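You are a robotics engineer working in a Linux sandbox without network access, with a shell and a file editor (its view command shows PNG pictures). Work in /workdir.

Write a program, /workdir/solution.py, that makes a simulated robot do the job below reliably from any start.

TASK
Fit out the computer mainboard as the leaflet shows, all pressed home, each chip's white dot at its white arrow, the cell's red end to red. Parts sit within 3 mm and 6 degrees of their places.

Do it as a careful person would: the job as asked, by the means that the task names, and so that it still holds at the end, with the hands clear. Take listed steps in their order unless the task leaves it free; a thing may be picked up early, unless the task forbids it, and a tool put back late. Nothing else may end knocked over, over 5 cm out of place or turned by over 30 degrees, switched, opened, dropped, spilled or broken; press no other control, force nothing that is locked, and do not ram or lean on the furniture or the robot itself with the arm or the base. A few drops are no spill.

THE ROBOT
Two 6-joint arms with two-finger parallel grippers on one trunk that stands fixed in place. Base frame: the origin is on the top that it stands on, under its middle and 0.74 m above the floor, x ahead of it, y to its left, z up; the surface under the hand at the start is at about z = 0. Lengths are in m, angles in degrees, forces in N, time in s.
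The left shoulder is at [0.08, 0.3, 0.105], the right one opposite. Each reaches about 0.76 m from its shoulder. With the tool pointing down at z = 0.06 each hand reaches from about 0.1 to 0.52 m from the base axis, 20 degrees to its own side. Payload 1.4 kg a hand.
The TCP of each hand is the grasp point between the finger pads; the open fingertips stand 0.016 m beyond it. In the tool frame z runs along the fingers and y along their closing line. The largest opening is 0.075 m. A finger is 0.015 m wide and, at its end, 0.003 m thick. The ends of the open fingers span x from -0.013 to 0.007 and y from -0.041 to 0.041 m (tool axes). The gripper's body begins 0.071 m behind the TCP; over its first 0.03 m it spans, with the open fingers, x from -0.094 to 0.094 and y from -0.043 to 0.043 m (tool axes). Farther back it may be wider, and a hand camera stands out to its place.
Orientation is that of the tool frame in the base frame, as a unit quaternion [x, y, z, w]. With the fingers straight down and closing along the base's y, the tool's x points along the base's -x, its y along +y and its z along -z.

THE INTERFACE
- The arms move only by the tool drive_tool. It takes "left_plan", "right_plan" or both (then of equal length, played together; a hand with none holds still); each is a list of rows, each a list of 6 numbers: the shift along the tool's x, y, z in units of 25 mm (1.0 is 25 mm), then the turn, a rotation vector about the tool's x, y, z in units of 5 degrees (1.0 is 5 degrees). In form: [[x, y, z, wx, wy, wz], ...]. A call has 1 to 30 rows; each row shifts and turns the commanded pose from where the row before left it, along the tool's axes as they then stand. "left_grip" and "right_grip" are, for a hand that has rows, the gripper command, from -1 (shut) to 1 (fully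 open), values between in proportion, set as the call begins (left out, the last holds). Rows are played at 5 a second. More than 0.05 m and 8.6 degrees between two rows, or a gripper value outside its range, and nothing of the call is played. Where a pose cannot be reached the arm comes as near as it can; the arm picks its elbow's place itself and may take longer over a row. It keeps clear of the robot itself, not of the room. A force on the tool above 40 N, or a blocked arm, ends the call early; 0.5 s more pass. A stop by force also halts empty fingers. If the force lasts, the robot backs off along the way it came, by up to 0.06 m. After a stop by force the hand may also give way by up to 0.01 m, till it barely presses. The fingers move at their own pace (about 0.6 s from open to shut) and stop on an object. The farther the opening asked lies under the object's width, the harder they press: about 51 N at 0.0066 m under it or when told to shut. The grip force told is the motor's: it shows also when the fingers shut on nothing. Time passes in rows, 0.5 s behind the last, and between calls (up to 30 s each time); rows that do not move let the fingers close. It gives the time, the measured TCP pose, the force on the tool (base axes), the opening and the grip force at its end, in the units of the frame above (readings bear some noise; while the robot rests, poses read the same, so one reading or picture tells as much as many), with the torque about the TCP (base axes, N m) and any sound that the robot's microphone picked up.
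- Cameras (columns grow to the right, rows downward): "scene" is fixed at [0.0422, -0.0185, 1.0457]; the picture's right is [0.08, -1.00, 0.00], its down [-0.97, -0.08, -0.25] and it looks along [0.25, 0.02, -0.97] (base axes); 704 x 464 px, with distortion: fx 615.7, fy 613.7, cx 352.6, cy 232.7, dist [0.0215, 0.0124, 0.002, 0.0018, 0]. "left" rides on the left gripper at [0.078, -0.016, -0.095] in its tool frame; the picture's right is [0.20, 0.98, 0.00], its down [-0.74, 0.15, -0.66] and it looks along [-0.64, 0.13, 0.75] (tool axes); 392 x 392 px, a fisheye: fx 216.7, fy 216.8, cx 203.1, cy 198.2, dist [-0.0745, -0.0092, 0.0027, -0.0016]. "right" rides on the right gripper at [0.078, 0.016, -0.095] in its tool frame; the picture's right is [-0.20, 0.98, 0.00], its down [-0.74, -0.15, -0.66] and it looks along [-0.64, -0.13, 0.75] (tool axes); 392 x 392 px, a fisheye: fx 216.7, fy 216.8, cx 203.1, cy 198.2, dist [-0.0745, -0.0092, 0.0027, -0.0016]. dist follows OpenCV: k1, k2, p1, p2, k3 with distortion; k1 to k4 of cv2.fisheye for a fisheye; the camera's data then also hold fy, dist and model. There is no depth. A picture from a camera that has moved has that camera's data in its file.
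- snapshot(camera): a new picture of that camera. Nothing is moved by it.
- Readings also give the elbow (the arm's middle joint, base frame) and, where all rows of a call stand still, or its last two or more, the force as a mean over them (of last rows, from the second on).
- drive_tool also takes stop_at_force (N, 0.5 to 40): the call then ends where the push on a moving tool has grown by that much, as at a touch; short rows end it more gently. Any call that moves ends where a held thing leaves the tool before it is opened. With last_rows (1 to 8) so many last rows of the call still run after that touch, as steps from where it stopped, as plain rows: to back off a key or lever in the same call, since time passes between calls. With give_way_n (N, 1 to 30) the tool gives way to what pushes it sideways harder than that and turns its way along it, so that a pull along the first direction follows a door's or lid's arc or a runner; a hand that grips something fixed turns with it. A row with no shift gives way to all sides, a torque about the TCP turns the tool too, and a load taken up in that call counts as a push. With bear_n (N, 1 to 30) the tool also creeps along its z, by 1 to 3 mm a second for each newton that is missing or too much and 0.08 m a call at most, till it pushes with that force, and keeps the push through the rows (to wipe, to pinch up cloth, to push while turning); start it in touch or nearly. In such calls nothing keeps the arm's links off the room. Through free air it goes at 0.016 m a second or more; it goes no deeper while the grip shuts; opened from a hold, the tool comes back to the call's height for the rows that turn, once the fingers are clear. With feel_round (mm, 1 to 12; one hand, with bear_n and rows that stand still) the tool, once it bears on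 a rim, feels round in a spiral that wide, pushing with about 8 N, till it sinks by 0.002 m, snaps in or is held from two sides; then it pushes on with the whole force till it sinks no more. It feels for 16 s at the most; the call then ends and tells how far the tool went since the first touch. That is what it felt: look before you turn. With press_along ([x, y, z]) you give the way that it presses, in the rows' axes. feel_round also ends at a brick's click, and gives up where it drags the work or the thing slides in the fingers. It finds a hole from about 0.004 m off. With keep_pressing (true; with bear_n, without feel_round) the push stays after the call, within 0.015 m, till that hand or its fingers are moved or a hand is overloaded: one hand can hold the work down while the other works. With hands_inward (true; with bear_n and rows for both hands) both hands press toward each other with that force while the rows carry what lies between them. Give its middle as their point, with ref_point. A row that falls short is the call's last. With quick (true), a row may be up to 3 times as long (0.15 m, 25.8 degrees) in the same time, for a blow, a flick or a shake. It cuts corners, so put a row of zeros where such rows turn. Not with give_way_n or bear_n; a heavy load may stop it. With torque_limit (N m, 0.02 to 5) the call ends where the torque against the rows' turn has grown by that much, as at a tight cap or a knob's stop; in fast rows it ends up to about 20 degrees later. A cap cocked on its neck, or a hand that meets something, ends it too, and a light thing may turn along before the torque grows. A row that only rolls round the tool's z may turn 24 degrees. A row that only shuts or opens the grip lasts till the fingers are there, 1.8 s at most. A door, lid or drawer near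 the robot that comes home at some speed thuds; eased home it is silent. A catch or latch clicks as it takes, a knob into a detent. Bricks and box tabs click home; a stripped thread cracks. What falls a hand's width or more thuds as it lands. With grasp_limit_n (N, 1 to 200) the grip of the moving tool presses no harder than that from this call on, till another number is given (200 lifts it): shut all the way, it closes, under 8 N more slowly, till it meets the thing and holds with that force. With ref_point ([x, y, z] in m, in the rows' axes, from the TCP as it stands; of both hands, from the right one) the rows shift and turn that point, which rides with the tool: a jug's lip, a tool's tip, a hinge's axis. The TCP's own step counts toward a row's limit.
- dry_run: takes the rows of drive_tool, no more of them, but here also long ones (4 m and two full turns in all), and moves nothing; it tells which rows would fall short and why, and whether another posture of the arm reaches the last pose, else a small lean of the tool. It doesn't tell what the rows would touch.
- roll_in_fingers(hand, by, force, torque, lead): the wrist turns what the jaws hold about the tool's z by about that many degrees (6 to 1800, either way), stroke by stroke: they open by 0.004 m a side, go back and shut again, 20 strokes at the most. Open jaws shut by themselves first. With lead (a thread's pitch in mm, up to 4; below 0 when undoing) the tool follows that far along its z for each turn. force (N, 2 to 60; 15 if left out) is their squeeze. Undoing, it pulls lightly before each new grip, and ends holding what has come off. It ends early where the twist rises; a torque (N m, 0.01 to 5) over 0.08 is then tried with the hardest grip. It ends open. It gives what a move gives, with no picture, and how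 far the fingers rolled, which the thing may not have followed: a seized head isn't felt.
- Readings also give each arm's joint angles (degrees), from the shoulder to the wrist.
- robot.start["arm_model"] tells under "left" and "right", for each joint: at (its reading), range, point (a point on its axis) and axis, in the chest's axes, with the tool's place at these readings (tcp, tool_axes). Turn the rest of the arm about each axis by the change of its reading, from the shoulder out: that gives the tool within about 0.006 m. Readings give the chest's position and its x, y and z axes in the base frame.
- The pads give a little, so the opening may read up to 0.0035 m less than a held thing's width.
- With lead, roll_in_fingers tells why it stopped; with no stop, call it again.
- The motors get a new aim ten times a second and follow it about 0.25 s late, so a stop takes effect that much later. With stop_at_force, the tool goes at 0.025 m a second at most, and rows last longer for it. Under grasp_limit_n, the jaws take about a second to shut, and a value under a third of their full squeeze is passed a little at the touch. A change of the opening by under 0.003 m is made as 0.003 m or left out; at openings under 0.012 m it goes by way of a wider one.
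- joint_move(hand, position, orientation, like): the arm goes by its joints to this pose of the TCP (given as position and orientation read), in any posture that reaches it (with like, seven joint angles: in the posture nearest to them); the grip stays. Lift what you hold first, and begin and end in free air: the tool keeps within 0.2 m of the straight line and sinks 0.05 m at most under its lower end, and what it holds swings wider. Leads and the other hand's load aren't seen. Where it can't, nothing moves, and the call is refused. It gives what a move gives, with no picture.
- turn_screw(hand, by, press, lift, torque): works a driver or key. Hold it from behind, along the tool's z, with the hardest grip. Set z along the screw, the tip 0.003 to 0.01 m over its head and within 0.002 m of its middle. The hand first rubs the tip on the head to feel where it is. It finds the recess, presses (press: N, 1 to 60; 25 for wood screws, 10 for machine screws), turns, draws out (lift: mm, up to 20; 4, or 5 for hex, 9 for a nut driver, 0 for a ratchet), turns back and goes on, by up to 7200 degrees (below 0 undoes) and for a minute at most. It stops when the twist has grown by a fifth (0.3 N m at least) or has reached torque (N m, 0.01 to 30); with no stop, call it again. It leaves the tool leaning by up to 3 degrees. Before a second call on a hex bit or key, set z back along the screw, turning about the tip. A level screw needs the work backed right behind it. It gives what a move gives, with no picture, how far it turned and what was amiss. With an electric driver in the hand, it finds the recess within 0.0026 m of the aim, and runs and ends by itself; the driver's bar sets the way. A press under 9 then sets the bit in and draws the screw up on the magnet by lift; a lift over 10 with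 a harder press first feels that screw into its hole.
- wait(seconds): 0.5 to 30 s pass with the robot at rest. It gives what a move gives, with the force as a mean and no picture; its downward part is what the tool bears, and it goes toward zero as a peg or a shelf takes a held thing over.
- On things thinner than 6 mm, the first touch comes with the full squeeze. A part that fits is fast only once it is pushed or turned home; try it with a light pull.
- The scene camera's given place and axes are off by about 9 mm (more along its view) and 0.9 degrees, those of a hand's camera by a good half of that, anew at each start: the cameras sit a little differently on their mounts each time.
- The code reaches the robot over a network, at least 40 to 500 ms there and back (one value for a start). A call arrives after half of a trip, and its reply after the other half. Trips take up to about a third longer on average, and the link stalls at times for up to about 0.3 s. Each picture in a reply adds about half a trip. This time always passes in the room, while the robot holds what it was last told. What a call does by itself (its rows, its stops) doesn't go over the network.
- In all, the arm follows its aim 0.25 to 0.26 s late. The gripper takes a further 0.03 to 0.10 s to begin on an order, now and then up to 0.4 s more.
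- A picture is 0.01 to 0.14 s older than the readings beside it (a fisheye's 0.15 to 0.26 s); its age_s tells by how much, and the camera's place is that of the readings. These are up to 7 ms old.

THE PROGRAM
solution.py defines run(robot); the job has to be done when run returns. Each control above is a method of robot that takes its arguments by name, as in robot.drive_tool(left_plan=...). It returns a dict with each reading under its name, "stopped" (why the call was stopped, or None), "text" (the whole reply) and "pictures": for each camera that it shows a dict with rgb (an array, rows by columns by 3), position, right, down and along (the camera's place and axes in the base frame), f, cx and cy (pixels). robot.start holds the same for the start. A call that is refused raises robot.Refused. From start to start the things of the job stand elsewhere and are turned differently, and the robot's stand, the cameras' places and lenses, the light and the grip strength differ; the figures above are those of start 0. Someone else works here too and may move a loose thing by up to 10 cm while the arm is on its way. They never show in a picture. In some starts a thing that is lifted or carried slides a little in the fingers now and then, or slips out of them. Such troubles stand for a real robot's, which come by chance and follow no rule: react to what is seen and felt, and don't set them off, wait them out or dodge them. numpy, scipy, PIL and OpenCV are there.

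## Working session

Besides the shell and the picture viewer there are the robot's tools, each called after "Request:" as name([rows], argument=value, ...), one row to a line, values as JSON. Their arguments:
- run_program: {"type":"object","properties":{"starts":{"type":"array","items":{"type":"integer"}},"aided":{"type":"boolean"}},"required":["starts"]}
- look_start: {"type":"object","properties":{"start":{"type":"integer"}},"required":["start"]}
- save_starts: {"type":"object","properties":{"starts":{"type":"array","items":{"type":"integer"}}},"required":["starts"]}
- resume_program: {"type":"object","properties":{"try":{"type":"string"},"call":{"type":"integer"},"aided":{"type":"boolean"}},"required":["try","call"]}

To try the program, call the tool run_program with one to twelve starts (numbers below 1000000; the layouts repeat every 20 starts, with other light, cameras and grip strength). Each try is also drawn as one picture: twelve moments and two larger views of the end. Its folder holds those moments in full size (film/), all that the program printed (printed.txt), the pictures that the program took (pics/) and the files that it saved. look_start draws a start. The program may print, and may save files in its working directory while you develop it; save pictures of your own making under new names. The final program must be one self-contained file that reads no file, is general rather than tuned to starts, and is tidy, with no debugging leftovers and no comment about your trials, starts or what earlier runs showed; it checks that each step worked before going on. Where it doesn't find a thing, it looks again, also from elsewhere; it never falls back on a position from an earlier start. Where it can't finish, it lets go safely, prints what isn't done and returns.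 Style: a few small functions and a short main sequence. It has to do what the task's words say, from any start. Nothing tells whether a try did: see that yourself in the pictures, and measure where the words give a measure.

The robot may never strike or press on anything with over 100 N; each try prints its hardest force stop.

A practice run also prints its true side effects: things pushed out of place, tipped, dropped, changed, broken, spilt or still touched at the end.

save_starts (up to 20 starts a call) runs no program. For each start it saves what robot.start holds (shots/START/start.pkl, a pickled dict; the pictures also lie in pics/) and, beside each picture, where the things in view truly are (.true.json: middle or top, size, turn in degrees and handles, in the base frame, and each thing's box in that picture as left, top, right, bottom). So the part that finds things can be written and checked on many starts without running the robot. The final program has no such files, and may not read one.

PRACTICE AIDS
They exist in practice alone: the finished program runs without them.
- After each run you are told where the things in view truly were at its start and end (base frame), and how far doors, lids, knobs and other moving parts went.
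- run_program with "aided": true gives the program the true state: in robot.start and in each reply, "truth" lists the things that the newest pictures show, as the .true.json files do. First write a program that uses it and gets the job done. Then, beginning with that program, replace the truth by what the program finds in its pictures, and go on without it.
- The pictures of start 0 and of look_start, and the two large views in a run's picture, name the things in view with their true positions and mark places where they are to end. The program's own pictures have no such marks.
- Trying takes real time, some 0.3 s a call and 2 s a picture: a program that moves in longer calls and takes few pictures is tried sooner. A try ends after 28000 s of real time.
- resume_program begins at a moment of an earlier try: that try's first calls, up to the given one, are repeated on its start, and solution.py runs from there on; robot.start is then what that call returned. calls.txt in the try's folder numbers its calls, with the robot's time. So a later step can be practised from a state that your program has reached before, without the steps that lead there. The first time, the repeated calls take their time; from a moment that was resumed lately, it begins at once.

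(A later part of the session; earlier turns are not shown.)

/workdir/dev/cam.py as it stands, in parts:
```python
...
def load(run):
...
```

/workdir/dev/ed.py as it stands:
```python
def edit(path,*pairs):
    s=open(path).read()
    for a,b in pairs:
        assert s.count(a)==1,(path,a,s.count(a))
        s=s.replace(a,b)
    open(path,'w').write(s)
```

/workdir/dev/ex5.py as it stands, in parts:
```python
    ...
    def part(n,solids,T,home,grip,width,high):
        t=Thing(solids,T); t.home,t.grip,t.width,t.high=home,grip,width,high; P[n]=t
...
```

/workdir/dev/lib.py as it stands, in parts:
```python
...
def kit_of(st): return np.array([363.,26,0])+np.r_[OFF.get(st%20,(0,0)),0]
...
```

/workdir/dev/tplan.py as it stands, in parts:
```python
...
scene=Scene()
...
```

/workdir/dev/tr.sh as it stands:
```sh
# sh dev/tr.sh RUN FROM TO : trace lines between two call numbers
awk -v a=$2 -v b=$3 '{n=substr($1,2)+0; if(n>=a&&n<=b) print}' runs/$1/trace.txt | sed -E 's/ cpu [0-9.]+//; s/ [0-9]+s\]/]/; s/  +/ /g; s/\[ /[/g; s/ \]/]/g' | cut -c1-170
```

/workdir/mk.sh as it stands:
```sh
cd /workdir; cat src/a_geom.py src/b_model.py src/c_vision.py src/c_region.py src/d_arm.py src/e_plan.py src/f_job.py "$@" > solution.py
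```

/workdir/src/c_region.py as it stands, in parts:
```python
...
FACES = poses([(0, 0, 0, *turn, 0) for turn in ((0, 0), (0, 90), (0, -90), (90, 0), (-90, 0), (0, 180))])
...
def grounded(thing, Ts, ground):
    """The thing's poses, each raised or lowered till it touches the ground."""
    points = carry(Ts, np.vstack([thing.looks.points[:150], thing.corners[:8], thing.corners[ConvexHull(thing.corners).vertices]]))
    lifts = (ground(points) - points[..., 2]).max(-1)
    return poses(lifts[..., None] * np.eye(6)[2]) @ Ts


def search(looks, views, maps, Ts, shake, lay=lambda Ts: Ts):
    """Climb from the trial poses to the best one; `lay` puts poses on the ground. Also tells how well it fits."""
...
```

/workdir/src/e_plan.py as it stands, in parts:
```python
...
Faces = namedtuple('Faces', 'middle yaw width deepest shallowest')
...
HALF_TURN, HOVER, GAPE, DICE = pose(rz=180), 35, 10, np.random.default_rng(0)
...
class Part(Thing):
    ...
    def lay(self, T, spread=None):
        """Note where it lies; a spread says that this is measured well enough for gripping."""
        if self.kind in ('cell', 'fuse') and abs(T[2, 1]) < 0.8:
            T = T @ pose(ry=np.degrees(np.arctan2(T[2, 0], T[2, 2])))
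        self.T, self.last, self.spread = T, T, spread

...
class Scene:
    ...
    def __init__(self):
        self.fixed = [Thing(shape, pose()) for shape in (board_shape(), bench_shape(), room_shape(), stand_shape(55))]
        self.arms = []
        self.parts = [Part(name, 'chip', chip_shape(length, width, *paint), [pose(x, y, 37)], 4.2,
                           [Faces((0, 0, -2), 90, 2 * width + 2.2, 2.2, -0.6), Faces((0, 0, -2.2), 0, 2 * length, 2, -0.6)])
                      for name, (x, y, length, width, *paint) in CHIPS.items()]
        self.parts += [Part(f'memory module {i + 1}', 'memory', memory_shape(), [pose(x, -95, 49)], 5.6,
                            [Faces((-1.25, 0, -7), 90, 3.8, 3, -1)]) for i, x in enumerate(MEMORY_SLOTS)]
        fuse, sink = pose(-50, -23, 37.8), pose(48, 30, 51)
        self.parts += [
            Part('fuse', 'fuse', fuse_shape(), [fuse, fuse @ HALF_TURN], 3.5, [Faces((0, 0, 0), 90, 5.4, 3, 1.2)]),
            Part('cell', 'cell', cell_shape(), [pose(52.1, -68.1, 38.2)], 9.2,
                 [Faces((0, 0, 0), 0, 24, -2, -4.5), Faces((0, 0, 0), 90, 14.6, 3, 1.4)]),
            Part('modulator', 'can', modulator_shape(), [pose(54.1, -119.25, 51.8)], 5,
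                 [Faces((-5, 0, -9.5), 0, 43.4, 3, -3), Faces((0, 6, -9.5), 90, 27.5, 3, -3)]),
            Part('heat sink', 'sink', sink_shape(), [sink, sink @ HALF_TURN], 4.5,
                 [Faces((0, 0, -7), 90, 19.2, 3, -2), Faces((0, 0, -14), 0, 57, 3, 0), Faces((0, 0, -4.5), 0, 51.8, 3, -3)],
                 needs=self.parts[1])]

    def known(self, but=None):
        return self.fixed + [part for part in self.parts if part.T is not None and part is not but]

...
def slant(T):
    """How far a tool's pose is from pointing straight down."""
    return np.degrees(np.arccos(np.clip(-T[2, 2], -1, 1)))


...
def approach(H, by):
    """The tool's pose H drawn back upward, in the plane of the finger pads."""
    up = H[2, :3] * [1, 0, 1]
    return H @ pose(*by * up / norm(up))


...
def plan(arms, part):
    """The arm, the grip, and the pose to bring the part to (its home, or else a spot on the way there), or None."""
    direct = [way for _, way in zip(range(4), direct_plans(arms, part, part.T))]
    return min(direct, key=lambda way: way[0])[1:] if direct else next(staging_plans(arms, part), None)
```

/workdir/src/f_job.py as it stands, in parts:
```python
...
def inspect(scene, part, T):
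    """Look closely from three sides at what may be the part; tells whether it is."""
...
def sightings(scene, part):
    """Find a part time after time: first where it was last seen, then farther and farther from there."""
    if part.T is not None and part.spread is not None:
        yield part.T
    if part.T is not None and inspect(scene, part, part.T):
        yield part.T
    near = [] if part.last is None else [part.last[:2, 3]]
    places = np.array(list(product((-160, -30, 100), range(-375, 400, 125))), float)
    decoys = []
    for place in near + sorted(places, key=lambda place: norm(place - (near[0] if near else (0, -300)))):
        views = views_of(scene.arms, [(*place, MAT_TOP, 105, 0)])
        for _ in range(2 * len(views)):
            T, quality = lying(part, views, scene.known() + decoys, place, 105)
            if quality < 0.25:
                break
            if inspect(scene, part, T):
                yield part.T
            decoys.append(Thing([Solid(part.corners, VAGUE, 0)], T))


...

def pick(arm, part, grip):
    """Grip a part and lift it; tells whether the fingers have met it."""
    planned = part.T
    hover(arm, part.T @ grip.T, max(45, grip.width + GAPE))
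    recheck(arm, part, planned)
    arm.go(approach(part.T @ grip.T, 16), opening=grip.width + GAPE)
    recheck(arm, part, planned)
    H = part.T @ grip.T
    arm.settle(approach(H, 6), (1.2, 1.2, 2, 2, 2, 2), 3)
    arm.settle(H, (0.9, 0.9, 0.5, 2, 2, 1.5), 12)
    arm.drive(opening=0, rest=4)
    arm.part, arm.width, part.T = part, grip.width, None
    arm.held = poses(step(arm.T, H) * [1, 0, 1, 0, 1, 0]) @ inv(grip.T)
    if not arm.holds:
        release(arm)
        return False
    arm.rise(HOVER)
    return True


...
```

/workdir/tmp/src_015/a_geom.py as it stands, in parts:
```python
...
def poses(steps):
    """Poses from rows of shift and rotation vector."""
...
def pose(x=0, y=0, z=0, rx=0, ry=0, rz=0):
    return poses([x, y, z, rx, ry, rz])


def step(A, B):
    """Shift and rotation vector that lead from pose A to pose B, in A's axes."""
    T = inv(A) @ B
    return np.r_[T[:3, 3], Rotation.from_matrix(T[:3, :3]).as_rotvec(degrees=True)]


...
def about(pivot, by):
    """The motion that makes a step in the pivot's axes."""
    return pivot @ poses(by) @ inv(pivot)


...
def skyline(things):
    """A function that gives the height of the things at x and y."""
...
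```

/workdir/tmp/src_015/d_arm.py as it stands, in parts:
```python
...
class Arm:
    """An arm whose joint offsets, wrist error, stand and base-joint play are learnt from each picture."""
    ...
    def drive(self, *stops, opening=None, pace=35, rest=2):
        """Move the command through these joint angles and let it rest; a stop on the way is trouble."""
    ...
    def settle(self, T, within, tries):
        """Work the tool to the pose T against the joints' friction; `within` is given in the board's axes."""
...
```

```bash
cd /workdir && sh dev/tr.sh 016_start62 335 367 | cut -c1-170 | grep -v measured | tail -12; python dev/fo.py 016_start62 left 352 381 | cut -c1-170; cat dev/fo.py | cut -c1-250
```

```text
[342] press [-0.78 0.1 0.44 0.47 -0.11 -0.17] F [-1.8 -0.5 1.9] o 50.8
[345] look 51 r [-50. 29. 75.] corr [0.7 -0.4 -0.6 0.2 -0.1 -0.1] fit 0.72 
[345] quality right port chip [-0.11]
[345] ===== left port chip
[345] PLAN left port chip left from (100.0 320.3 28.8 yaw -0 tilt 0) to (-48.0 108.0 37.0 yaw -0 tilt 0) w 16 slant 0/0 yaw -90 tip -4.2
[348] look 52 l [99. 328. 79.] corr [0.7 0.5 0.5 -0.3 -0.2 -0.1] fit 0.75 
[348] recheck [0.17 0.38 0. -0. 0. -0.23] ['1.00/35', '1.00/35'] q [0.59]
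[350] look 53 l [99. 326. 60.] corr [0.1 0.1 -0.1 0.1 0. 0.1] fit 0.73 
[350] recheck [-0.01 0.04 0. -0. 0. -0.06] ['1.00/35', '1.00/35'] q [0.62]
[353] settle n=3 [-2.19 1.44 -0.37 0.64 0.34 -0.43]
[365] settle n=12 [-0.39 1.34 1.08 0.56 -0.23 -0.01]
[367] picked o 13.7
352  3 [459.4 249.   44. ] F [ 1.9 -0.5 -0.7] M [ 0.4 -0.1  0.3] J [ 13.7  34.4  78.4  69.   90.9 -76.1] o 25.6
353  3 [460.6 249.1  45.5] F [ 2.1 -0.1 -0.1] M [0.2 0.2 0.1] J [ 13.7  34.1  78.5  68.7  90.9 -76.1] o 25.6
354  3 [463.  248.6  44.6] F [ 1.3 -0.2  1. ] M [-0.5  0.4  0. ] J [ 13.7  34.1  78.7  67.9  91.  -75.7] o 25.6
355  3 [459.7 249.6  39.1] F [-1.5  0.3 -1. ] M [ 0.1 -0.1  0. ] J [ 13.6  34.1  80.   67.1  91.  -75.7] o 25.6
356  3 [462.6 248.9  41. ] F [-2.5  0.6  0. ] M [-0.1  0.  -0.1] J [ 13.7  34.2  79.4  67.1  91.  -75.7] o 25.6
357  3 [462.9 249.4  41.1] F [-1.9  0.5 -1. ] M [ 0.  -0.2  0.4] J [ 13.6  34.2  79.3  67.1  91.  -75.8] o 25.6
358  3 [464.  249.3  40.3] F [-1.6  0.4  1.2] M [ 0.3 -0.2  0.2] J [ 13.5  34.5  79.   67.1  91.  -75.8] o 25.6
359  3 [464.6 249.2  40. ] F [0.1 0.1 0.3] M [ 0.  -0.2  0.4] J [ 13.6  35.   78.3  67.7  91.  -75.8] o 25.6
360  3 [463.8 249.4  39.8] F [ 1.8  1.  -0.1] M [0.3 0.1 0.1] J [ 13.6  35.   78.5  67.6  91.  -75.8] o 25.6
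361  3 [461.8 249.6  38.1] F [ 1.5 -0.3 -0.4] M [0.3 0.1 0.4] J [ 13.6  34.9  78.9  67.6  91.  -75.8] o 25.6
362  3 [461.7 249.4  39.6] F [ 2.4 -0.4 -0.8] M [0.3 0.4 0.1] J [ 13.6  34.6  79.1  67.6  91.  -75.8] o 25.6
363  3 [461.  249.2  38.3] F [ 3.  -0.6 -0.5] M [ 0.4  0.3 -0.3] J [ 13.7  34.6  79.4  67.4  90.9 -75.8] o 25.6
364  3 [462.5 249.7  40.9] F [ 1.6 -0.8  1. ] M [0.  0.4 0.2] J [ 13.6  34.2  79.4  67.1  91.  -75.8] o 25.6
365  3 [462.5 249.4  40.9] F [-0.4  0.5  0.2] M [0.2 0.  0. ] J [ 13.6  34.2  79.4  67.1  91.  -75.8] o 25.6
366  4 [462.9 249.3  42.2] F [-2.1  0.4  0.1] M [-0.3 -0.3  0.1] J [ 13.6  34.3  79.   67.5  91.  -75.8] o 13.7
367  4 [459.1 253.3  74.4] F [-1.   0.3 -1. ] M [ 0.  -0.2 -0.3] J [ 13.9  34.3  72.1  76.2  92.7 -75.2] o 13.7
368 14 [314.   41.1  81.9] F [ 0.9 -1.1  0.1] M [-0.1  0.  -0.2] J [ 50.4  31.5  74.7  77.1  91.2 -38.6] o 13.7
369  3 [312.9  43.3  62.1] F [ 0.4 -0.8  0.7] M [0.2 0.  0.3] J [ 50.4  31.4  79.4  72.6  91.2 -38.6] o 13.7
371  3 [315.7  39.4  58.5] F [ 1.6 -1.9 -1. ] M [0.2 0.2 0. ] J [ 50.3  30.8  80.9  70.   90.9 -38.7] o 13.7
372  3 [316.3  39.3  59.9] F [ 0.4 -0.8  0.1] M [ 0.4 -0.4  0.1] J [ 50.   30.4  81.1  69.7  90.5 -38.7] o 13.7
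374  3 [316.5  38.4  58.2] F [ 0.8 -2.   0.9] M [-0.2  0.  -0.1] J [ 50.1  30.4  81.4  69.1  90.5 -38.6] o 13.7
375  3 [315.5  39.5  57.1] F [ 1.8 -1.4 -0.2] M [ 0.  -0.1  0.1] J [ 50.1  30.3  81.7  69.1  90.5 -38.6] o 13.7
376  3 [315.6  39.6  57.1] F [-0.7  0.2  0. ] M [ 0.2 -0.2  0. ] J [ 50.1  30.3  81.7  69.1  90.5 -38.6] o 13.7
377  3 [315.6  39.6  57.1] F [-0.1  0.2 -0.2] M [0.3 0.1 0.2] J [ 50.1  30.3  81.7  69.1  90.5 -38.6] o 13.7
378  3 [316.6  39.3  57.8] F [-1.4  1.9 -0.2] M [-0.1 -0.3  0.4] J [ 50.   30.3  81.5  69.1  90.5 -38.7] o 13.7
379  3 [317.3  38.8  57.2] F [-0.8  0.3  0.7] M [-0.6  0.3  0.1] J [ 50.1  30.4  81.6  68.8  90.9 -38.6] o 0.0
380  3 [316.6  38.9  68.9] F [ 0.4 -0.6 -1.3] M [-0.4 -0.3  0.2] J [ 50.2  30.3  79.1  71.8  90.8 -38.6] o 0.0
381 19 [329.4  36.3 118.1] F [ 1.5 -1.6  1. ] M [ 0.  -0.4 -0.3] J [39.7 32.5 64.4 84.3 90.  44.4] o 74.8
# python dev/fo.py RUN SIDE FROM TO : pose and force of each call
import pickle,sys,numpy as np
np.set_printoptions(precision=1,suppress=True,linewidth=200)
run,side,a,b=sys.argv[1],sys.argv[2],int(sys.argv[3]),int(sys.argv[4])
LOG,V=pickle.load(open('runs/%s/log.pkl'%run,'rb'))
for i,(n,kw,r) in enumerate(LOG):
    if a<=i+1<=b and n=='drive_tool' and side+'_plan' in kw:
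        print(i+1,'%2d'%len(kw[side+'_plan']),np.array(r[side+'_position'])*1000,'F',np.array(r[side+'_ft_force']),'M',np.array(r[side+'_moment'])*10,'J',np.array(r[side+'_joint angles'])[[0,1,3,4,5,6]],'o %.1f'%(r[side+'_opening']*1000))
```

```bash
cd /workdir && cat > tmp/t43.py <<'E'
import pickle,glob,re,numpy as np
np.set_printoptions(precision=2,suppress=True,linewidth=180)
rows=[]
for d in sorted(glob.glob('runs/01[3-6]_*')):
    LOG,V=pickle.load(open(d+'/log.pkl','rb')); L=open(d+'/trace.txt').read().split('\n'); name=''
    for i,l in enumerate(L):
        m=re.search(r'PLAN (.*) (left|right) from.* w (\d+)',l)
        if m: name,side,w=m.groups()
        if ' picked ' in l and 'settle' in L[i-1]:
            n=int(L[i-1].split()[0][1:]); miss=np.array(L[i-1].split('[')[-1].strip(']').split(),float); tries=int(re.search(r'n=(\d+)',L[i-1]).group(1))
            a,b=LOG[n-1][2],LOG[n][2]; dz=(np.array(b[side+'_position'])-a[side+'_position'])*1000
            rest=[]
            for k in L[i+1:]:
                if '=====' in k: break
                rest.append(k)
            rows.append((d[5:],n,name,int(w),miss[2],dz[2],tries,float(l.split()[-1]),sum('set_on' in k for k in rest),any('top press' in k for k in rest),any('TROUBLE' in k and 'top press' not in k for k in rest)))
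for lab,sel in (('chips w16',lambda r:r[3] in(12,16) and 'chip' in r[2] or r[2] in('processor','clock crystal') and r[3]<17),('chips long',lambda r:r[3]>17 and ('chip' in r[2] or r[2] in('processor','clock crystal'))),('memory',lambda r:'memory' in r[2]),('fuse',lambda r:r[2]=='fuse'),('cell',lambda r:r[2]=='cell'),('big',lambda r:r[2] in('modulator','heat sink'))):
    R=[r for r in rows if sel(r)]; z=np.array([r[4]+r[5] for r in R]); print(lab,len(R),'z',np.percentile(z,[0,5,25,50,75,95,100]),'creep',np.percentile([r[5] for r in R],[5,50,95]),'n12',np.mean([r[6]==12 for r in R]).round(2))
    for lo,hi in ((-9,-.6),(-.6,0),(0,.6),(.6,1.2),(1.2,9)):
        S=[r for r,q in zip(R,z) if lo<=q<hi]
        if S: print('    ',lo,hi,len(S),'sets %.2f top %.2f trouble %d'%(np.mean([r[8] for r in S]),np.mean([r[9] for r in S]),sum(r[10] for r in S)))
E
python tmp/t43.py
```

```text
chips w16 340 z [-2.16 -1.04 -0.48 -0.21  0.16  0.62  2.79] creep [-0.9  0.   0.8] n12 0.08
     -9 -0.6 55 sets 1.36 top 0.36 trouble 0
     -0.6 0 166 sets 1.08 top 0.08 trouble 3
     0 0.6 100 sets 1.03 top 0.01 trouble 0
     0.6 1.2 10 sets 1.00 top 0.00 trouble 1
     1.2 9 9 sets 0.89 top 0.00 trouble 1
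chips long 9 z [-1.13 -1.05 -0.73 -0.2   0.69  2.16  2.52] creep [-1.06 -0.5   2.18] n12 0.11
     -9 -0.6 3 sets 1.33 top 0.33 trouble 0
     -0.6 0 3 sets 1.33 top 0.33 trouble 0
     0.6 1.2 1 sets 1.00 top 0.00 trouble 0
     1.2 9 2 sets 2.00 top 0.50 trouble 1
memory 173 z [-0.96 -0.55 -0.19  0.09  0.39  1.11  2.57] creep [-0.5  0.1  1.1] n12 0.03
     -9 -0.6 7 sets 1.00 top 0.00 trouble 0
     -0.6 0 65 sets 1.18 top 0.00 trouble 0
     0 0.6 78 sets 1.05 top 0.00 trouble 0
     0.6 1.2 17 sets 1.18 top 0.00 trouble 0
     1.2 9 6 sets 1.33 top 0.17 trouble 1
fuse 44 z [-2.6  -1.54 -0.51 -0.18  0.24  1.27  1.63] creep [-1.18 -0.05  0.96] n12 0.11
     -9 -0.6 9 sets 1.00 top 0.00 trouble 0
     -0.6 0 18 sets 1.06 top 0.06 trouble 0
     0 0.6 12 sets 1.17 top 0.08 trouble 0
     0.6 1.2 2 sets 4.50 top 0.00 trouble 1
     1.2 9 3 sets 1.00 top 0.00 trouble 0
cell 43 z [-1.76 -0.78 -0.23 -0.05  0.39  1.8   2.05] creep [-0.5   0.    1.56] n12 0.12
     -9 -0.6 3 sets 1.67 top 0.67 trouble 1
     -0.6 0 19 sets 1.16 top 0.16 trouble 0
     0 0.6 13 sets 1.08 top 0.08 trouble 0
     0.6 1.2 2 sets 1.00 top 0.00 trouble 0
     1.2 9 6 sets 1.00 top 0.00 trouble 0
big 136 z [-1.61 -0.96 -0.27  0.03  0.29  1.63  4.26] creep [-0.72  0.    1.08] n12 0.08
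     -9 -0.6 15 sets 0.73 top 0.07 trouble 1
     -0.6 0 52 sets 1.06 top 0.08 trouble 5
     0 0.6 47 sets 0.77 top 0.00 trouble 0
     0.6 1.2 11 sets 0.73 top 0.09 trouble 0
     1.2 9 11 sets 0.91 top 0.00 trouble 1
```

```bash
cd /workdir && cp -r src tmp/src_016 && cat > tmp/e1.py <<'E'
exec(open('dev/ed.py').read())
edit('src/e_plan.py',
('''2 * width + 2.2, 2.2, -0.6), Faces((0, 0, -2.2), 0, 2 * length, 2, -0.6)])''','''2 * width + 2.2, 1.9, -0.5), Faces((0, 0, -2), 0, 2 * length, 1.9, -0.5)])'''),
('''Faces((0, 0, 0), 0, 24, -2, -4.5)''','''Faces((0, 0, 0), 0, 24, -2.3, -4.5)'''))
edit('src/f_job.py',
('''def pick(arm, part, grip):
''','''def pinch(arm, part, grip):
    """Shut the fingers on a part; do it again if the hand has crept up too far for a firm hold."""
    H = part.T @ grip.T
    arm.settle(approach(H, 6), (1.2, 1.2, 2, 2, 2, 2), 3)
    for tries_left in (2, 1, 0):
        arm.settle(H, (0.9, 0.9, 0.5, 2, 2, 1.5), 12)
        arm.drive(opening=0, rest=4)
        if not tries_left or (arm.T - H)[2, 3] < 0.13 * np.ptp(part.corners[:, 2]):
            break
        arm.drive(opening=grip.width + GAPE, rest=3)
    arm.part, arm.width, part.T = part, grip.width, None
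    arm.held = poses(step(arm.T, H) * [1, 0, 1, 0, 1, 0]) @ inv(grip.T)


def pick(arm, part, grip):
'''),
('''    H = part.T @ grip.T
    arm.settle(approach(H, 6), (1.2, 1.2, 2, 2, 2, 2), 3)
    arm.settle(H, (0.9, 0.9, 0.5, 2, 2, 1.5), 12)
    arm.drive(opening=0, rest=4)
    arm.part, arm.width, part.T = part, grip.width, None
    arm.held = poses(step(arm.T, H) * [1, 0, 1, 0, 1, 0]) @ inv(grip.T)
    if not arm.holds:
''','''    pinch(arm, part, grip)
    if not arm.holds:
'''),
('''    if part.T is not None and inspect(scene, part, part.T):
''','''    if part.last is not None and inspect(scene, part, part.last):
'''))
E
python tmp/e1.py; cat > tmp/t44.py <<'E'
# plans for toppled small parts
sys_argv=__import__('sys').argv; st=int(sys_argv[1]); del sys_argv[1:]
exec(open('/workdir/dev/tplan.py').read())
r=R(); r.start=pickle.load(open('/workdir/shots/%d/start.pkl'%st,'rb')); arms=[Arm(r,s,scene) for s in('left','right')]
scene.arms=arms; r.dry_run=lambda **k:{'text':''}
for a in arms: a.stand=pose(*-kit_of(st))
P={p.name:p for p in scene.parts}
for name,xy,face in (('sound chip',(-120,150),5),('processor',(-20,200),5),('clock crystal',(-120,150),5),('sound chip',(-120,150),1),('memory module 1',(-120,-120),1),('memory module 1',(-120,-120),2),('fuse',(-120,-120),0),('fuse',(-25,-10),0),('cell',(-120,-120),0),('sound chip',(-24,60),0)):
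    for p in scene.parts: p.T=None
    p=P[name]; p.lay(grounded(p,pose(*xy,rz=25)@FACES[face],skyline(scene.known(p)))); s=''
    for k in range(5):
        t=time.time(); way=plan(arms,p)
        if way is None: s+='FAIL(%.0fs)'%(time.time()-t); break
        arm,g,T=way; home=any(T is h for h in p.homes)
        s+='%s%.0f/%.0f w%.0f'%(arm.side[0],slant(p.T@g.T),slant(T@g.T),g.width)+('' if home else ' ->(%.0f %.0f t%.0f) '%(T[0,3],T[1,3],np.degrees(np.arccos(np.clip(T[2,2],-1,1)))))
        if home: break
        F=min(FACES,key=lambda F:-F[2,:3]@T[2,:3]); v=np.cross(F[2,:3],T[2,:3]); p.lay(grounded(p,T@about(pose(*p.middle),np.r_[0,0,0,np.degrees(v)]),skyline(scene.known(p))))
    print(name,xy,face,s,flush=True)
E
timeout 500 python tmp/t44.py 0
```

```text
sound chip (-120, 150) 5 FAIL(123s)
processor (-20, 200) 5 l40/38 w16 ->(-60 178 t102) l38/40 w16 ->(-45 191 t12) l0/0 w16
clock crystal (-120, 150) 5 FAIL(158s)
sound chip (-120, 150) 1 l2/2 w37 ->(-127 22 t90) r26/40 w37 ->(-178 29 t24) r1/0 w16
memory module 1 (-120, -120) 1 FAIL(0s)
memory module 1 (-120, -120) 2 FAIL(0s)
fuse (-120, -120) 0 r0/0 w5
fuse (-25, -10) 0 r0/0 w5
cell (-120, -120) 0 r4/4 w24
sound chip (-24, 60) 0 l0/0 w16
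```

```bash
cd /workdir && sh dev/tr.sh 016_start67 290 312 | grep -v measured | cut -c1-170 | head -20; grep -h "dot" runs/016_*/trace.txt | awk '{print $NF}' | sort -n | awk '{a[NR]=$1} END{for(i=1;i<=NR;i++) if(a[i]>-8&&a[i]<8) printf "%s ",a[i]; print ""}'; grep -h leaflet runs/016_*/trace.txt | cut -c1-60 | tr '\n' ';'
```

```text
[290] press [0.32 -0.49 -0. 0. 0.25 -0.09] F [3.4 -6.1 3.5] o 14.8
[293] look 48 l [-46. 33. 68.] corr [0.2 -0.4 -0.3 -0. 0. -0.1] fit 0.86 
[293] quality right port chip [-0.06]
[293] ===== left port chip
[295] PLAN left port chip left from (100.0 320.3 28.8 yaw 180 tilt 0) to (-48.0 108.0 37.0 yaw -0 tilt 0) w 16 slant 0/0 yaw -90 tip -4.2
[298] look 49 l [101. 319. 75.] corr [-0.2 -1.2 -1.2 -0.1 0.3 0.1] fit 0.70 
[298] recheck [0.27 0.36 0. 0. 0. 179.87] ['0.60/18', '0.55/17'] q [0.52]
[298] picked o 44.8
[299] TROUBLE it lies otherwise than it seemed
[299] ===== left port chip
[301] look 50 l [106. 312. 89.] corr [-0.7 -1.7 -0.2 -0. 0.1 0.] fit 0.72 
[303] look 51 l [111. 321. 91.] corr [-1.6 0.4 -0.2 -0.1 0. 0.] fit 0.77 
[305] look 52 l [104. 332. 89.] corr [-0.7 0.5 -0.2 -0. 0.1 -0.1] fit 0.81 
[305] lying left port chip (99.7 320.9 24.9 yaw -1 tilt 2) q 0.65
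[305] inspect True 0.37/27 (99.9 320.3 24.7 yaw -0 tilt 0)
[307] PLAN left port chip left from (99.9 320.3 28.7 yaw -0 tilt 0) to (-48.0 108.0 37.0 yaw -0 tilt 0) w 16 slant 0/0 yaw -90 tip -4.2
[309] look 53 l [99. 323. 73.] corr [-0.7 -0.8 0.9 -0.2 0. 0.1] fit 0.75 
[309] recheck [0.19 0.42 0. -0. -0. -0.06] ['1.00/35', '1.00/35'] q [0.63]
[311] look 54 l [100. 321. 56.] corr [-0. -0.9 -0. 0.1 -0. -0.1] fit 0.74 
[311] recheck [0.03 0.04 0. -0. 0. -0.] ['1.00/35', '1.00/35'] q [0.64]
-1.5 -0.4 -0.1 0.0 0.0 0.0 0.0 0.0 0.0 0.0 0.0 0.0 0.0 0.1 0.5 0.5 0.7 1.0 1.6 1.9 2.1 2.2 2.4 2.5 2.6 2.8 3.2 3.5 3.5 3.5 3.5 3.7 3.7 4.0 4.0 4.1 4.3 4.4 4.4 4.5 4.9 5.1 5.2 5.2 5.8 6.1 6.4 6.9 6.9 7.1 7.4 7.8 
[47 72s]  leaflet 0.64/461 (-2.2 12.7 0.0 yaw -0 tilt 0);[46 76s]  leaflet 0.52/336 (2.9 -24.1 0.0 yaw -0 tilt 0);[46 65s]  leaflet 0.72/485 (-6.5 0.0 0.0 yaw -0 tilt 0);[46 81s]  leaflet 0.60/402 (-6.9 0.2 0.0 yaw -0 tilt 0);[46 68s]  leaflet 0.58/311 (0.4 -6.8 0.0 yaw -0 tilt 0);[46 72s]  leaflet 0.63/341 (3.3 24.9 0.0 yaw -0 tilt 0);[46 68s]  leaflet 0.64/433 (5.8 -44.2 0.0 yaw -0 tilt 0);[46 87s]  leaflet 0.57/391 (0.5 9.8 0.0 yaw -0 tilt 0);[46 77s]  leaflet 0.71/354 (-6.9 0.1 0.0 yaw -0 tilt 0);[46 77s]  leaflet 0.52/548 (-2.7 -34.3 0.0 yaw -0 tilt 0);[48 68s]  leaflet 0.69/426 (-6.8 0.2 0.0 yaw -0 tilt 0);[46 69s]  leaflet 0.80/458 (-0.4 44.1 0.0 yaw -0 tilt 0);
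```

```bash
cd /workdir && ls && wc -l src/* && sh mk.sh dev/wrap.py && (time python dev/fake.py 5) 2>&1 | tail -30 | cut -c1-200
```

```text
dev
mk.sh
pics
runs
shots
solution.py
src
start0
tmp
trace.txt
  176 src/a_geom.py
  139 src/b_model.py
  172 src/c_region.py
  176 src/c_vision.py
  275 src/d_arm.py
  184 src/e_plan.py
  387 src/f_job.py
 1509 total
FAKE collision 112 left [ 29.5    9.47 -21.94] -10.497888273804005
FAKE collision 112 left [ 29.5    9.47 -21.94] -10.497888273804005
FAKE collision 113 left [ 29.5    9.47 -21.94] -10.497888273804005
FAKE collision 113 left [ 29.5    9.47 -21.94] -10.497888273804005
FAKE collision 113 left [ 29.5    9.47 -21.94] -10.497888273804005
FAKE collision 114 left [29.41  9.51  8.06] -7.8952748435923805
FAKE collision 114 left [29.41  9.51  8.06] -7.8952748435923805
FAKE collision 114 left [29.41  9.51  8.06] -7.8952748435923805
FAKE collision 116 left [33.36  5.51 41.29] -3.5596342002522325
FAKE collision 174 left [-15.18  16.79  -2.58] -8.591488396819935
FAKE collision 174 left [-16.25  18.06  -5.79] -8.790386306199055
FAKE collision 174 left [-17.34  19.34  -8.98] -8.77972743143774
FAKE collision 174 left [-17.34  19.34  -8.98] -8.77972743143774
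FAKE collision 174 left [-17.34  19.34  -8.98] -8.77972743143774
FAKE collision 175 left [-17.34  19.34  -8.98] -8.77972743143774
FAKE collision 175 left [-17.34  19.34  -8.98] -8.77972743143774
FAKE collision 176 left [-17.34  19.34  -8.98] -8.861719739347865
FAKE collision 176 left [-17.34  19.34  -8.98] -8.861719739347865
FAKE collision 176 left [-17.34  19.34  -8.98] -8.861719739347865
FAKE collision 177 left [-17.41  19.38  21.01] -7.059530574828276
FAKE collision 177 left [-17.41  19.38  21.01] -7.059530574828276
FAKE collision 177 left [-17.41  19.38  21.01] -7.059530574828276
FAKE collision 179 left [-14.43  15.61  51.59] -2.186955058718275
All parts are fitted.
calls 477 looks 105 time 542 cpu 143 dry 54
FAKE not home: []

real	1m35.301s
user	2m20.119s
sys	0m2.849s
```

```bash
cd /workdir && cat src/f_job.py
```

```text
# ---------------------------------------------------------------- looking around

def park(arm):
    if abs(arm.aim - arm.parked).max() > 0.5:
        arm.travel(arm.parked)


def bring(arm, joints, opening=None):
    """Move an arm a long way, after the other one has made room."""
    for other in arm.scene.arms:
        if other is not arm:
            park(other)
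    arm.travel(joints, opening)


def go_to_see(arms, target, height, yaw=0):
    """Hold a hand that high over the target, turned by about that yaw from its reach; gives the arm, or None."""
    ways = [(arm, target[:2] - arm.foot) for arm in arms]
    for lean, turn, (arm, way) in product((0, -12, 12, -24, -36), (0, 25, -25, 50, -50), sorted(ways, key=lambda w: norm(w[1]))):
        T = upright(*target, np.degrees(np.arctan2(way[1], way[0])) + yaw + turn, lean) @ pose(-12, 0, -height)
        joints = arm.joints_for(T, 3)
        if joints is not None and hand_room(T[None], 75, arm.surroundings(), most=16.0)[0] > 9 and arm.folds_clear(joints):
            bring(arm, joints, 75)
            return arm
    return None


def views_of(arms, sights):
    """Pictures of the sights, each given as x, y, z, the hand's height above that and its yaw."""
    arms_there = (go_to_see(arms, np.array(sight[:3], float), *sight[3:]) for sight in sights)
    return [arm.look() for arm in arms_there if arm]


def quality_of(part, Ts, views, scene):
    """How well the colours in the views bear out each of these poses of a part, from -1 to 1."""
    return part.looks.quality(np.array(Ts), views, [evidence(view, part.looks.colours, scene.known(part)) for view in views])


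def shows_there(quality, fit):
    """Whether a part shows by its colours or, if these are faint, by its edges."""
    return quality > -0.3 or quality > -0.7 and fit > 0.4


def find_fingers(arm):
    """Take pictures of the open fingers over changing ground till their outline stands out."""
    views = [arm.snap()]
    for x, y in ((0, 250), (-50, 270), (40, 265), (-60, 200), (50, 200), (0, 330), (0, 150)):
        if go_to_see([arm], np.array([x, arm.sign * y, MAT_TOP]), 105):
            views.append(arm.snap())
            if len(views) > 3 and arm.fit_fingers(views, 1.1 - 0.1 * len(views)):
                return
    raise Trouble('the fingers are not recognised')


def find_board(scene):
    """Find the mat from where the arms stand, then let each arm learn its errors over the board."""
    for lift, swing in ((0, 0), (10, 0), (10, 20)):
        for arm in scene.arms:
            arm.drive(arm.parked + [arm.sign * swing, -lift, 0, 0, 0, 0], opening=75)
        kit, quality = find_kit([arm.snap() for arm in scene.arms], (360, 0), 200, (0,))
        if quality > 0.15:
            break
    else:
        raise Trouble('the board is not in sight')
    for arm in scene.arms:
        arm.stand = inv(kit)
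    for arm in scene.arms:
        find_fingers(arm)
        views = views_of([arm], [(0, arm.sign * 95, BOARD_TOP, 85, 0), (-15, arm.sign * 75, BOARD_TOP, 62, -60 * arm.sign)])
        if max([view.fit for view in views], default=0) < 0.45:
            raise Trouble('the board is not recognised')


def find_leaflet(scene, views):
    """Narrow down where the leaflet stands behind the mat."""
    leaflet, pivot = Thing(leaflet_shape(), pose()), pose(160)
    off, _, fit, _ = align(views, [leaflet], scene.fixed[:-1] + [leaflet], pivot, spread_of(4, 30, 0.1, 0.1, 0.5, 0.5), True)
    scene.fixed[-1] = Thing(stand_shape(8 if fit > 0.42 else 30), pose(*off[:2]))


def heed_dot(chip, views):
    """Turn a chip's pose round if the pictures show its dot at the other end."""
    chip.views = chip.views + views
    if chip.kind == 'chip' and dot_lead(chip, chip.views) < -1.5:
        chip.lay(chip.T @ HALF_TURN, chip.spread)


def sort_out(scene, kind, views):
    """Tell which of the parts of a kind lies on which rest, and which way round."""
    parts, rests = [part for part in scene.parts if part.kind == kind], np.array(RESTS[kind])
    for part in parts:
        part.T = None
    fits = np.array([quality_of(part, [*rests, *rests @ HALF_TURN], views, scene).reshape(2, -1) for part in parts])
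    for i, j in zip(*linear_sum_assignment(fits.max(1), maximize=True)):
        if fits[i, :, j].max() > -0.35:
            turned = kind != 'chip' and fits[i, 1, j] > fits[i, 0, j] + 0.05
            parts[i].lay(rests[j] @ HALF_TURN if turned else rests[j], ON_REST)
            heed_dot(parts[i], views)


def survey(scene):
    """Find the board, what lies on the rests beside it, and roughly where the other parts lie."""
    for kind, rests in RESTS.items():
        for part, rest in zip([part for part in scene.parts if part.kind == kind], rests):
            part.lay(rest, ON_REST)
    find_board(scene)
    right = views_of(scene.arms[1:], [(x, y, MAT_TOP, 95, yaw) for x, y, yaw in (
        (-150, -130, 0), (-130, -250, 0), (-70, -360, 0), (10, -260, 0), (60, -370, 0), (125, -280, 0))])
    left = views_of(scene.arms[:1], [(x, y, 28, 75, 0) for x, y in ((55, 270), (-25, 300), (-85, 270))])
    find_leaflet(scene, right + left)
    for kind in RESTS:
        sort_out(scene, kind, left if kind == 'chip' else right)
    for part in scene.parts:
        if part.kind not in RESTS:
            T, quality = lying(part, right, scene.known(), np.array([0, -270]), 220)
            if quality > 0.15:
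                part.lay(T)


def measured(scene, part, T, views):
    """A guess at a part's pose, fitted to the edges in the views: how well colours and edges fit, and the pose."""
    part.lay(T)
    off, _, fit, count = align(views, [part], scene.known(), part.pivot, LOOSE)
    T = about(part.pivot, off) @ part.T
    resting = grounded(part, T, skyline(scene.known(part)))
    rests = part.kind == 'chip' and abs(resting - T).max() < 2
    return quality_of(part, [T], views, scene)[0], fit * min(count / 60, 1), resting if rests else T


def likeliest(scene, part, guesses, views):
    """The best of the guesses as measured; in doubt, the upright one."""
    def worth(quality, fit, T):
        return quality + 2 * fit + 0.08 * T[2, 2]

    return max((measured(scene, part, guess, views) for guess in guesses), key=lambda found: worth(*found))


def inspect(scene, part, T):
    """Look closely from three sides at what may be the part; tells whether it is."""
    before, middle = part.last, carry(T, part.middle[None])[0]
    part.lay(T)
    views = views_of(scene.arms, [(*middle, 68, yaw) for yaw in (-60, 0, 60)])
    found = lying(part, views, scene.known(part), middle, 30)[0]
    guesses = [T, found, *rolled_flat(part, found, views, scene.known(part))]
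    guesses += [place for place in RESTS.get(part.kind, []) + part.homes if norm(place[:2, 3] - middle[:2]) < 25]
    best = likeliest(scene, part, guesses, views)[2]
    quality, fit, T = likeliest(scene, part, [best @ pose(y=y) for y in (0, -4.5, 4.5)], views)
    expected = before is not None and norm(T[:3, 3] - before[:3, 3]) < 25
    if fit < (0.1 if expected else 0.3) or quality + fit < (0.3 if fit > 0.6 else 0.5):
        part.T, part.last = None, before
        return False
    flipped = part.kind == 'chip' and before is not None and T[:3, 1] @ before[:3, 1] < 0
    part.lay(T @ HALF_TURN if flipped else T, ON_REST)
    part.views = []
    heed_dot(part, views)
    return True


def sightings(scene, part):
    """Find a part time after time: first where it was last seen, then farther and farther from there."""
    if part.T is not None and part.spread is not None:
        yield part.T
    if part.last is not None and inspect(scene, part, part.last):
        yield part.T
    near = [] if part.last is None else [part.last[:2, 3]]
    places = np.array(list(product((-160, -30, 100), range(-375, 400, 125))), float)
    decoys = []
    for place in near + sorted(places, key=lambda place: norm(place - (near[0] if near else (0, -300)))):
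        views = views_of(scene.arms, [(*place, MAT_TOP, 105, 0)])
        for _ in range(2 * len(views)):
            T, quality = lying(part, views, scene.known() + decoys, place, 105)
            if quality < 0.25:
                break
            if inspect(scene, part, T):
                yield part.T
            decoys.append(Thing([Solid(part.corners, VAGUE, 0)], T))


# ---------------------------------------------------------------- handling

# How far a part may be from where it is thought to be: pushed aside, firm in the fingers, slid in the fingers.
NUDGED, FIRM, SLID = spread_of(6, 6, 0.5, 1, 1, 8), spread_of(0.7, 0.4, 0.6, 0.4, 1.2, 0.5), spread_of(3, 0.4, 2, 0.4, 8, 0.5)
# where to try for a socket: along the finger pads, and across them
NUDGES = (0, 0), (0, 0), (1.2, 0), (-1.2, 0), (0, 0.9), (0, -0.9), (2.5, 0), (-2.5, 0), (0, 1.7), (0, -1.7)


def hover(arm, H, opening=None):
    """Bring the tool to a safe height over the pose H."""
    height = next((height for height in (HOVER, 27) if arm.joints_for(approach(H, height), 1.5) is not None), 20)
    bring(arm, arm.goal(approach(H, height)), opening)


def recheck(arm, part, planned):
    """Look at a part that is about to be gripped, and correct its pose."""
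    view = arm.look()
    T, fit = refit(view, part, arm.scene.known(part), part.pivot, part.spread, NUDGED, 0.55)
    if not shows_there(quality_of(part, [T], [view], arm.scene)[0], fit):
        part.T = None
        raise Trouble('it no longer lies where it was seen')
    part.lay(T, part.spread)
    heed_dot(part, [view])
    if norm(carry(part.T, part.corners) - carry(planned, part.corners), axis=1).max() > 5:
        part.spread = None
        raise Trouble('it lies otherwise than it seemed')


def pinch(arm, part, grip):
    """Shut the fingers on a part; do it again if the hand has crept up too far for a firm hold."""
    H = part.T @ grip.T
    arm.settle(approach(H, 6), (1.2, 1.2, 2, 2, 2, 2), 3)
    for tries_left in (2, 1, 0):
        arm.settle(H, (0.9, 0.9, 0.5, 2, 2, 1.5), 12)
        arm.drive(opening=0, rest=4)
        if not tries_left or (arm.T - H)[2, 3] < 0.13 * np.ptp(part.corners[:, 2]):
            break
        arm.drive(opening=grip.width + GAPE, rest=3)
    arm.part, arm.width, part.T = part, grip.width, None
    arm.held = poses(step(arm.T, H) * [1, 0, 1, 0, 1, 0]) @ inv(grip.T)


def pick(arm, part, grip):
    """Grip a part and lift it; tells whether the fingers have met it."""
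    planned = part.T
    hover(arm, part.T @ grip.T, max(45, grip.width + GAPE))
    recheck(arm, part, planned)
    arm.go(approach(part.T @ grip.T, 16), opening=grip.width + GAPE)
    recheck(arm, part, planned)
    pinch(arm, part, grip)
    if not arm.holds:
        release(arm)
        return False
    arm.rise(HOVER)
    return True


def release(arm):
    part, arm.part = arm.part, None
    part.lay(arm.T @ arm.held)
    arm.drive(opening=max(arm.width, arm.opening) + GAPE - 1, rest=3)
    arm.rise(30)


def look_at_load(arm, doubting=False):
    """Learn where the hand is, and how the part sits in its fingers; in doubt, a slide is more readily believed."""
    view = copy(arm.look())
    *view.hand, load = view.hand
    T, fit = refit(view, load, arm.scene.known(), arm.T @ pose(z=TIP - 4), FIRM, SLID, 0.45 if doubting else 0.72)
    if fit > 0.3:
        arm.held = inv(arm.T) @ T


def offset(arm, home):
    return (arm.T @ arm.held - home)[:3, 3]


def set_on(arm, home, height, slack=1.0):
    """Lower the load from that height toward its home; tells whether it has kept straight over it."""
    for _ in range(4):
        arm.settle(pose(z=height) @ home @ inv(arm.held), slack * np.array([0.45, 0.6, 1.2, 1, 1, 0.6]), 12)
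        arm.drive(arm.goal(pose(z=1) @ home @ inv(arm.held)) + arm.aim - arm.joints, pace=3, rest=1)
        if arm.snapped or (abs(offset(arm, home)[:2]) < slack * np.array([0.9, 1.3])).all():
            return True
    return False


def press(arm, part, home):
    """Press straight down, harder and harder while the part sinks and till it snaps in; tells whether it has entered."""
    start, point = arm.aim, carry(arm.held, np.array([part.faces[0].middle]))[0]
    with suppress(Stopped):
        for force in (9, 18, 26, 32):
            arm.drive(start + arm.push(arm.joints, point, force), pace=4)
            if arm.snapped and not arm.part or force > 10 and (arm.snapped or offset(arm, home)[2] > 1.8):
                break
    arm.drive(arm.joints, pace=10, rest=1)
    if arm.part and not arm.snapped:
        look_at_load(arm)
    return arm.snapped or abs(offset(arm, home)).max() < max(2.6, part.rise - 1.8)


def press_on_top(arm, part, home):
    """Press a part that has entered its socket the rest of the way, with the shut fingertips."""
    T, (x, y, _), corner = arm.T, part.faces[0].middle, 0 if part.kind == 'cell' else 6
    tip = carry(T, np.array([[np.clip(-150 * T[2, 0], -corner, corner), 0, TIP]]))[0]
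    arm.held = inv(pose(*carry(home, np.array([[x, y, part.high[:, 2].max()]]))[0] - tip) @ T) @ home
    arm.go(pose(z=12) @ home @ inv(arm.held), opening=0, rest=4)
    arm.look()
    if set_on(arm, home, 5, 1.6):
        press(arm, part, home)
    arm.rise(25)


def enter(arm, part, home):
    """Work the held part into its socket. A tall one that doesn't snap in is more likely askew than just stiff."""
    def over(height):
        return pose(z=height) @ home @ inv(arm.held)

    hover(arm, over(0))
    arm.snapped, (x, y), patience = False, arm.T[:2, 1], 6 if part.kind in ('memory', 'can', 'sink') else 0
    for tries, (along, across) in enumerate(NUDGES):
        arm.go(over(part.rise + 10))
        look_at_load(arm, tries % 3 == 2)
        arm.settle(over(part.rise + 4), (1, 1, 1.5, 1.5, 1.5, 1), 3)
        look_at_load(arm)
        aim = pose(along * y + across * x, across * y - along * x) @ home
        if set_on(arm, aim, part.rise + 0.3) and press(arm, part, aim) and (arm.snapped or tries >= patience):
            return
    raise Trouble('it does not go into its socket')


def insert(arm, part, home):
    enter(arm, part, home)
    release(arm)
    for _ in range(2):
        if not arm.snapped:
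            press_on_top(arm, part, home)
    part.lay(home)
    if not arm.snapped:
        raise Trouble('it does not snap in')
    if quality_of(part, [home], [arm.look()], arm.scene)[0] < -0.45:
        part.T = None
        raise Trouble('it is not in its place')
    part.done, part.spread = True, ON_REST


def put_down(arm, T):
    hover(arm, T @ inv(arm.held))
    look_at_load(arm)
    arm.go(pose(z=10) @ T @ inv(arm.held))
    arm.settle(pose(z=5) @ T @ inv(arm.held), (0.7, 0.7, 1.5, 2, 2, 1), 4)
    arm.settle(pose(z=0.8) @ T @ inv(arm.held), (1, 1, 0.8, 3, 3, 3), 4)
    release(arm)


def back_off(arm, origin):
    """After trouble: lift the hand, and lay down what it still holds; a chip on the bare mat, else where it was."""
    try:
        arm.rise(15)
        if arm.part:
            part, grip = arm.part, Grip(inv(arm.held), arm.width, 0)
            spots = free_spots(arm, part, pose())[:150] if part.kind == 'chip' else []
            put_down(arm, next((T for T in spots if reaches(arm, T, grip) and has_room(arm, part, T, grip)), origin))
    except Trouble:
        if arm.part:
            release(arm)


def advance(scene, part):
    """Bring a part home, or a step nearer to it. Where no hand gets hold of what is seen, look on."""
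    for arm, grip, target in filter(None, (plan(scene.arms, part) for _ in sightings(scene, part))):
        origin, going_home = part.T, any(target is home for home in part.homes)
        try:
            if pick(arm, part, grip):
                return insert(arm, part, target) if going_home else put_down(arm, target)
            part.setbacks += 1
        except Trouble:
            part.setbacks += 1
            back_off(arm, origin)
            raise
    raise DeadEnd('it is not to be seen where a hand can take it')


def attempt(subject, action, *arguments):
    """Do the action; gives the trouble that it ran into, if any."""
    try:
        action(*arguments)
    except Trouble as trouble:
        print(f'{subject}: {trouble}')
        return trouble


def fit(scene, part):
    for _ in range(7):
        if part.done or isinstance(attempt(part.name, advance, scene, part), DeadEnd):
            return


def run(robot):
    scene = Scene()
    scene.arms = [Arm(robot, side, scene) for side in ('left', 'right')]
    if not attempt('survey', survey, scene):
        for part in scene.parts * 2:
            if part.needs is None or part.needs.done:
                fit(scene, part)
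    for arm in scene.arms:
        attempt('parking', park, arm)
    missing = [part.name for part in scene.parts if not part.done]
    print('Not fitted: ' + ', '.join(missing) if missing else 'All parts are fitted.')
```

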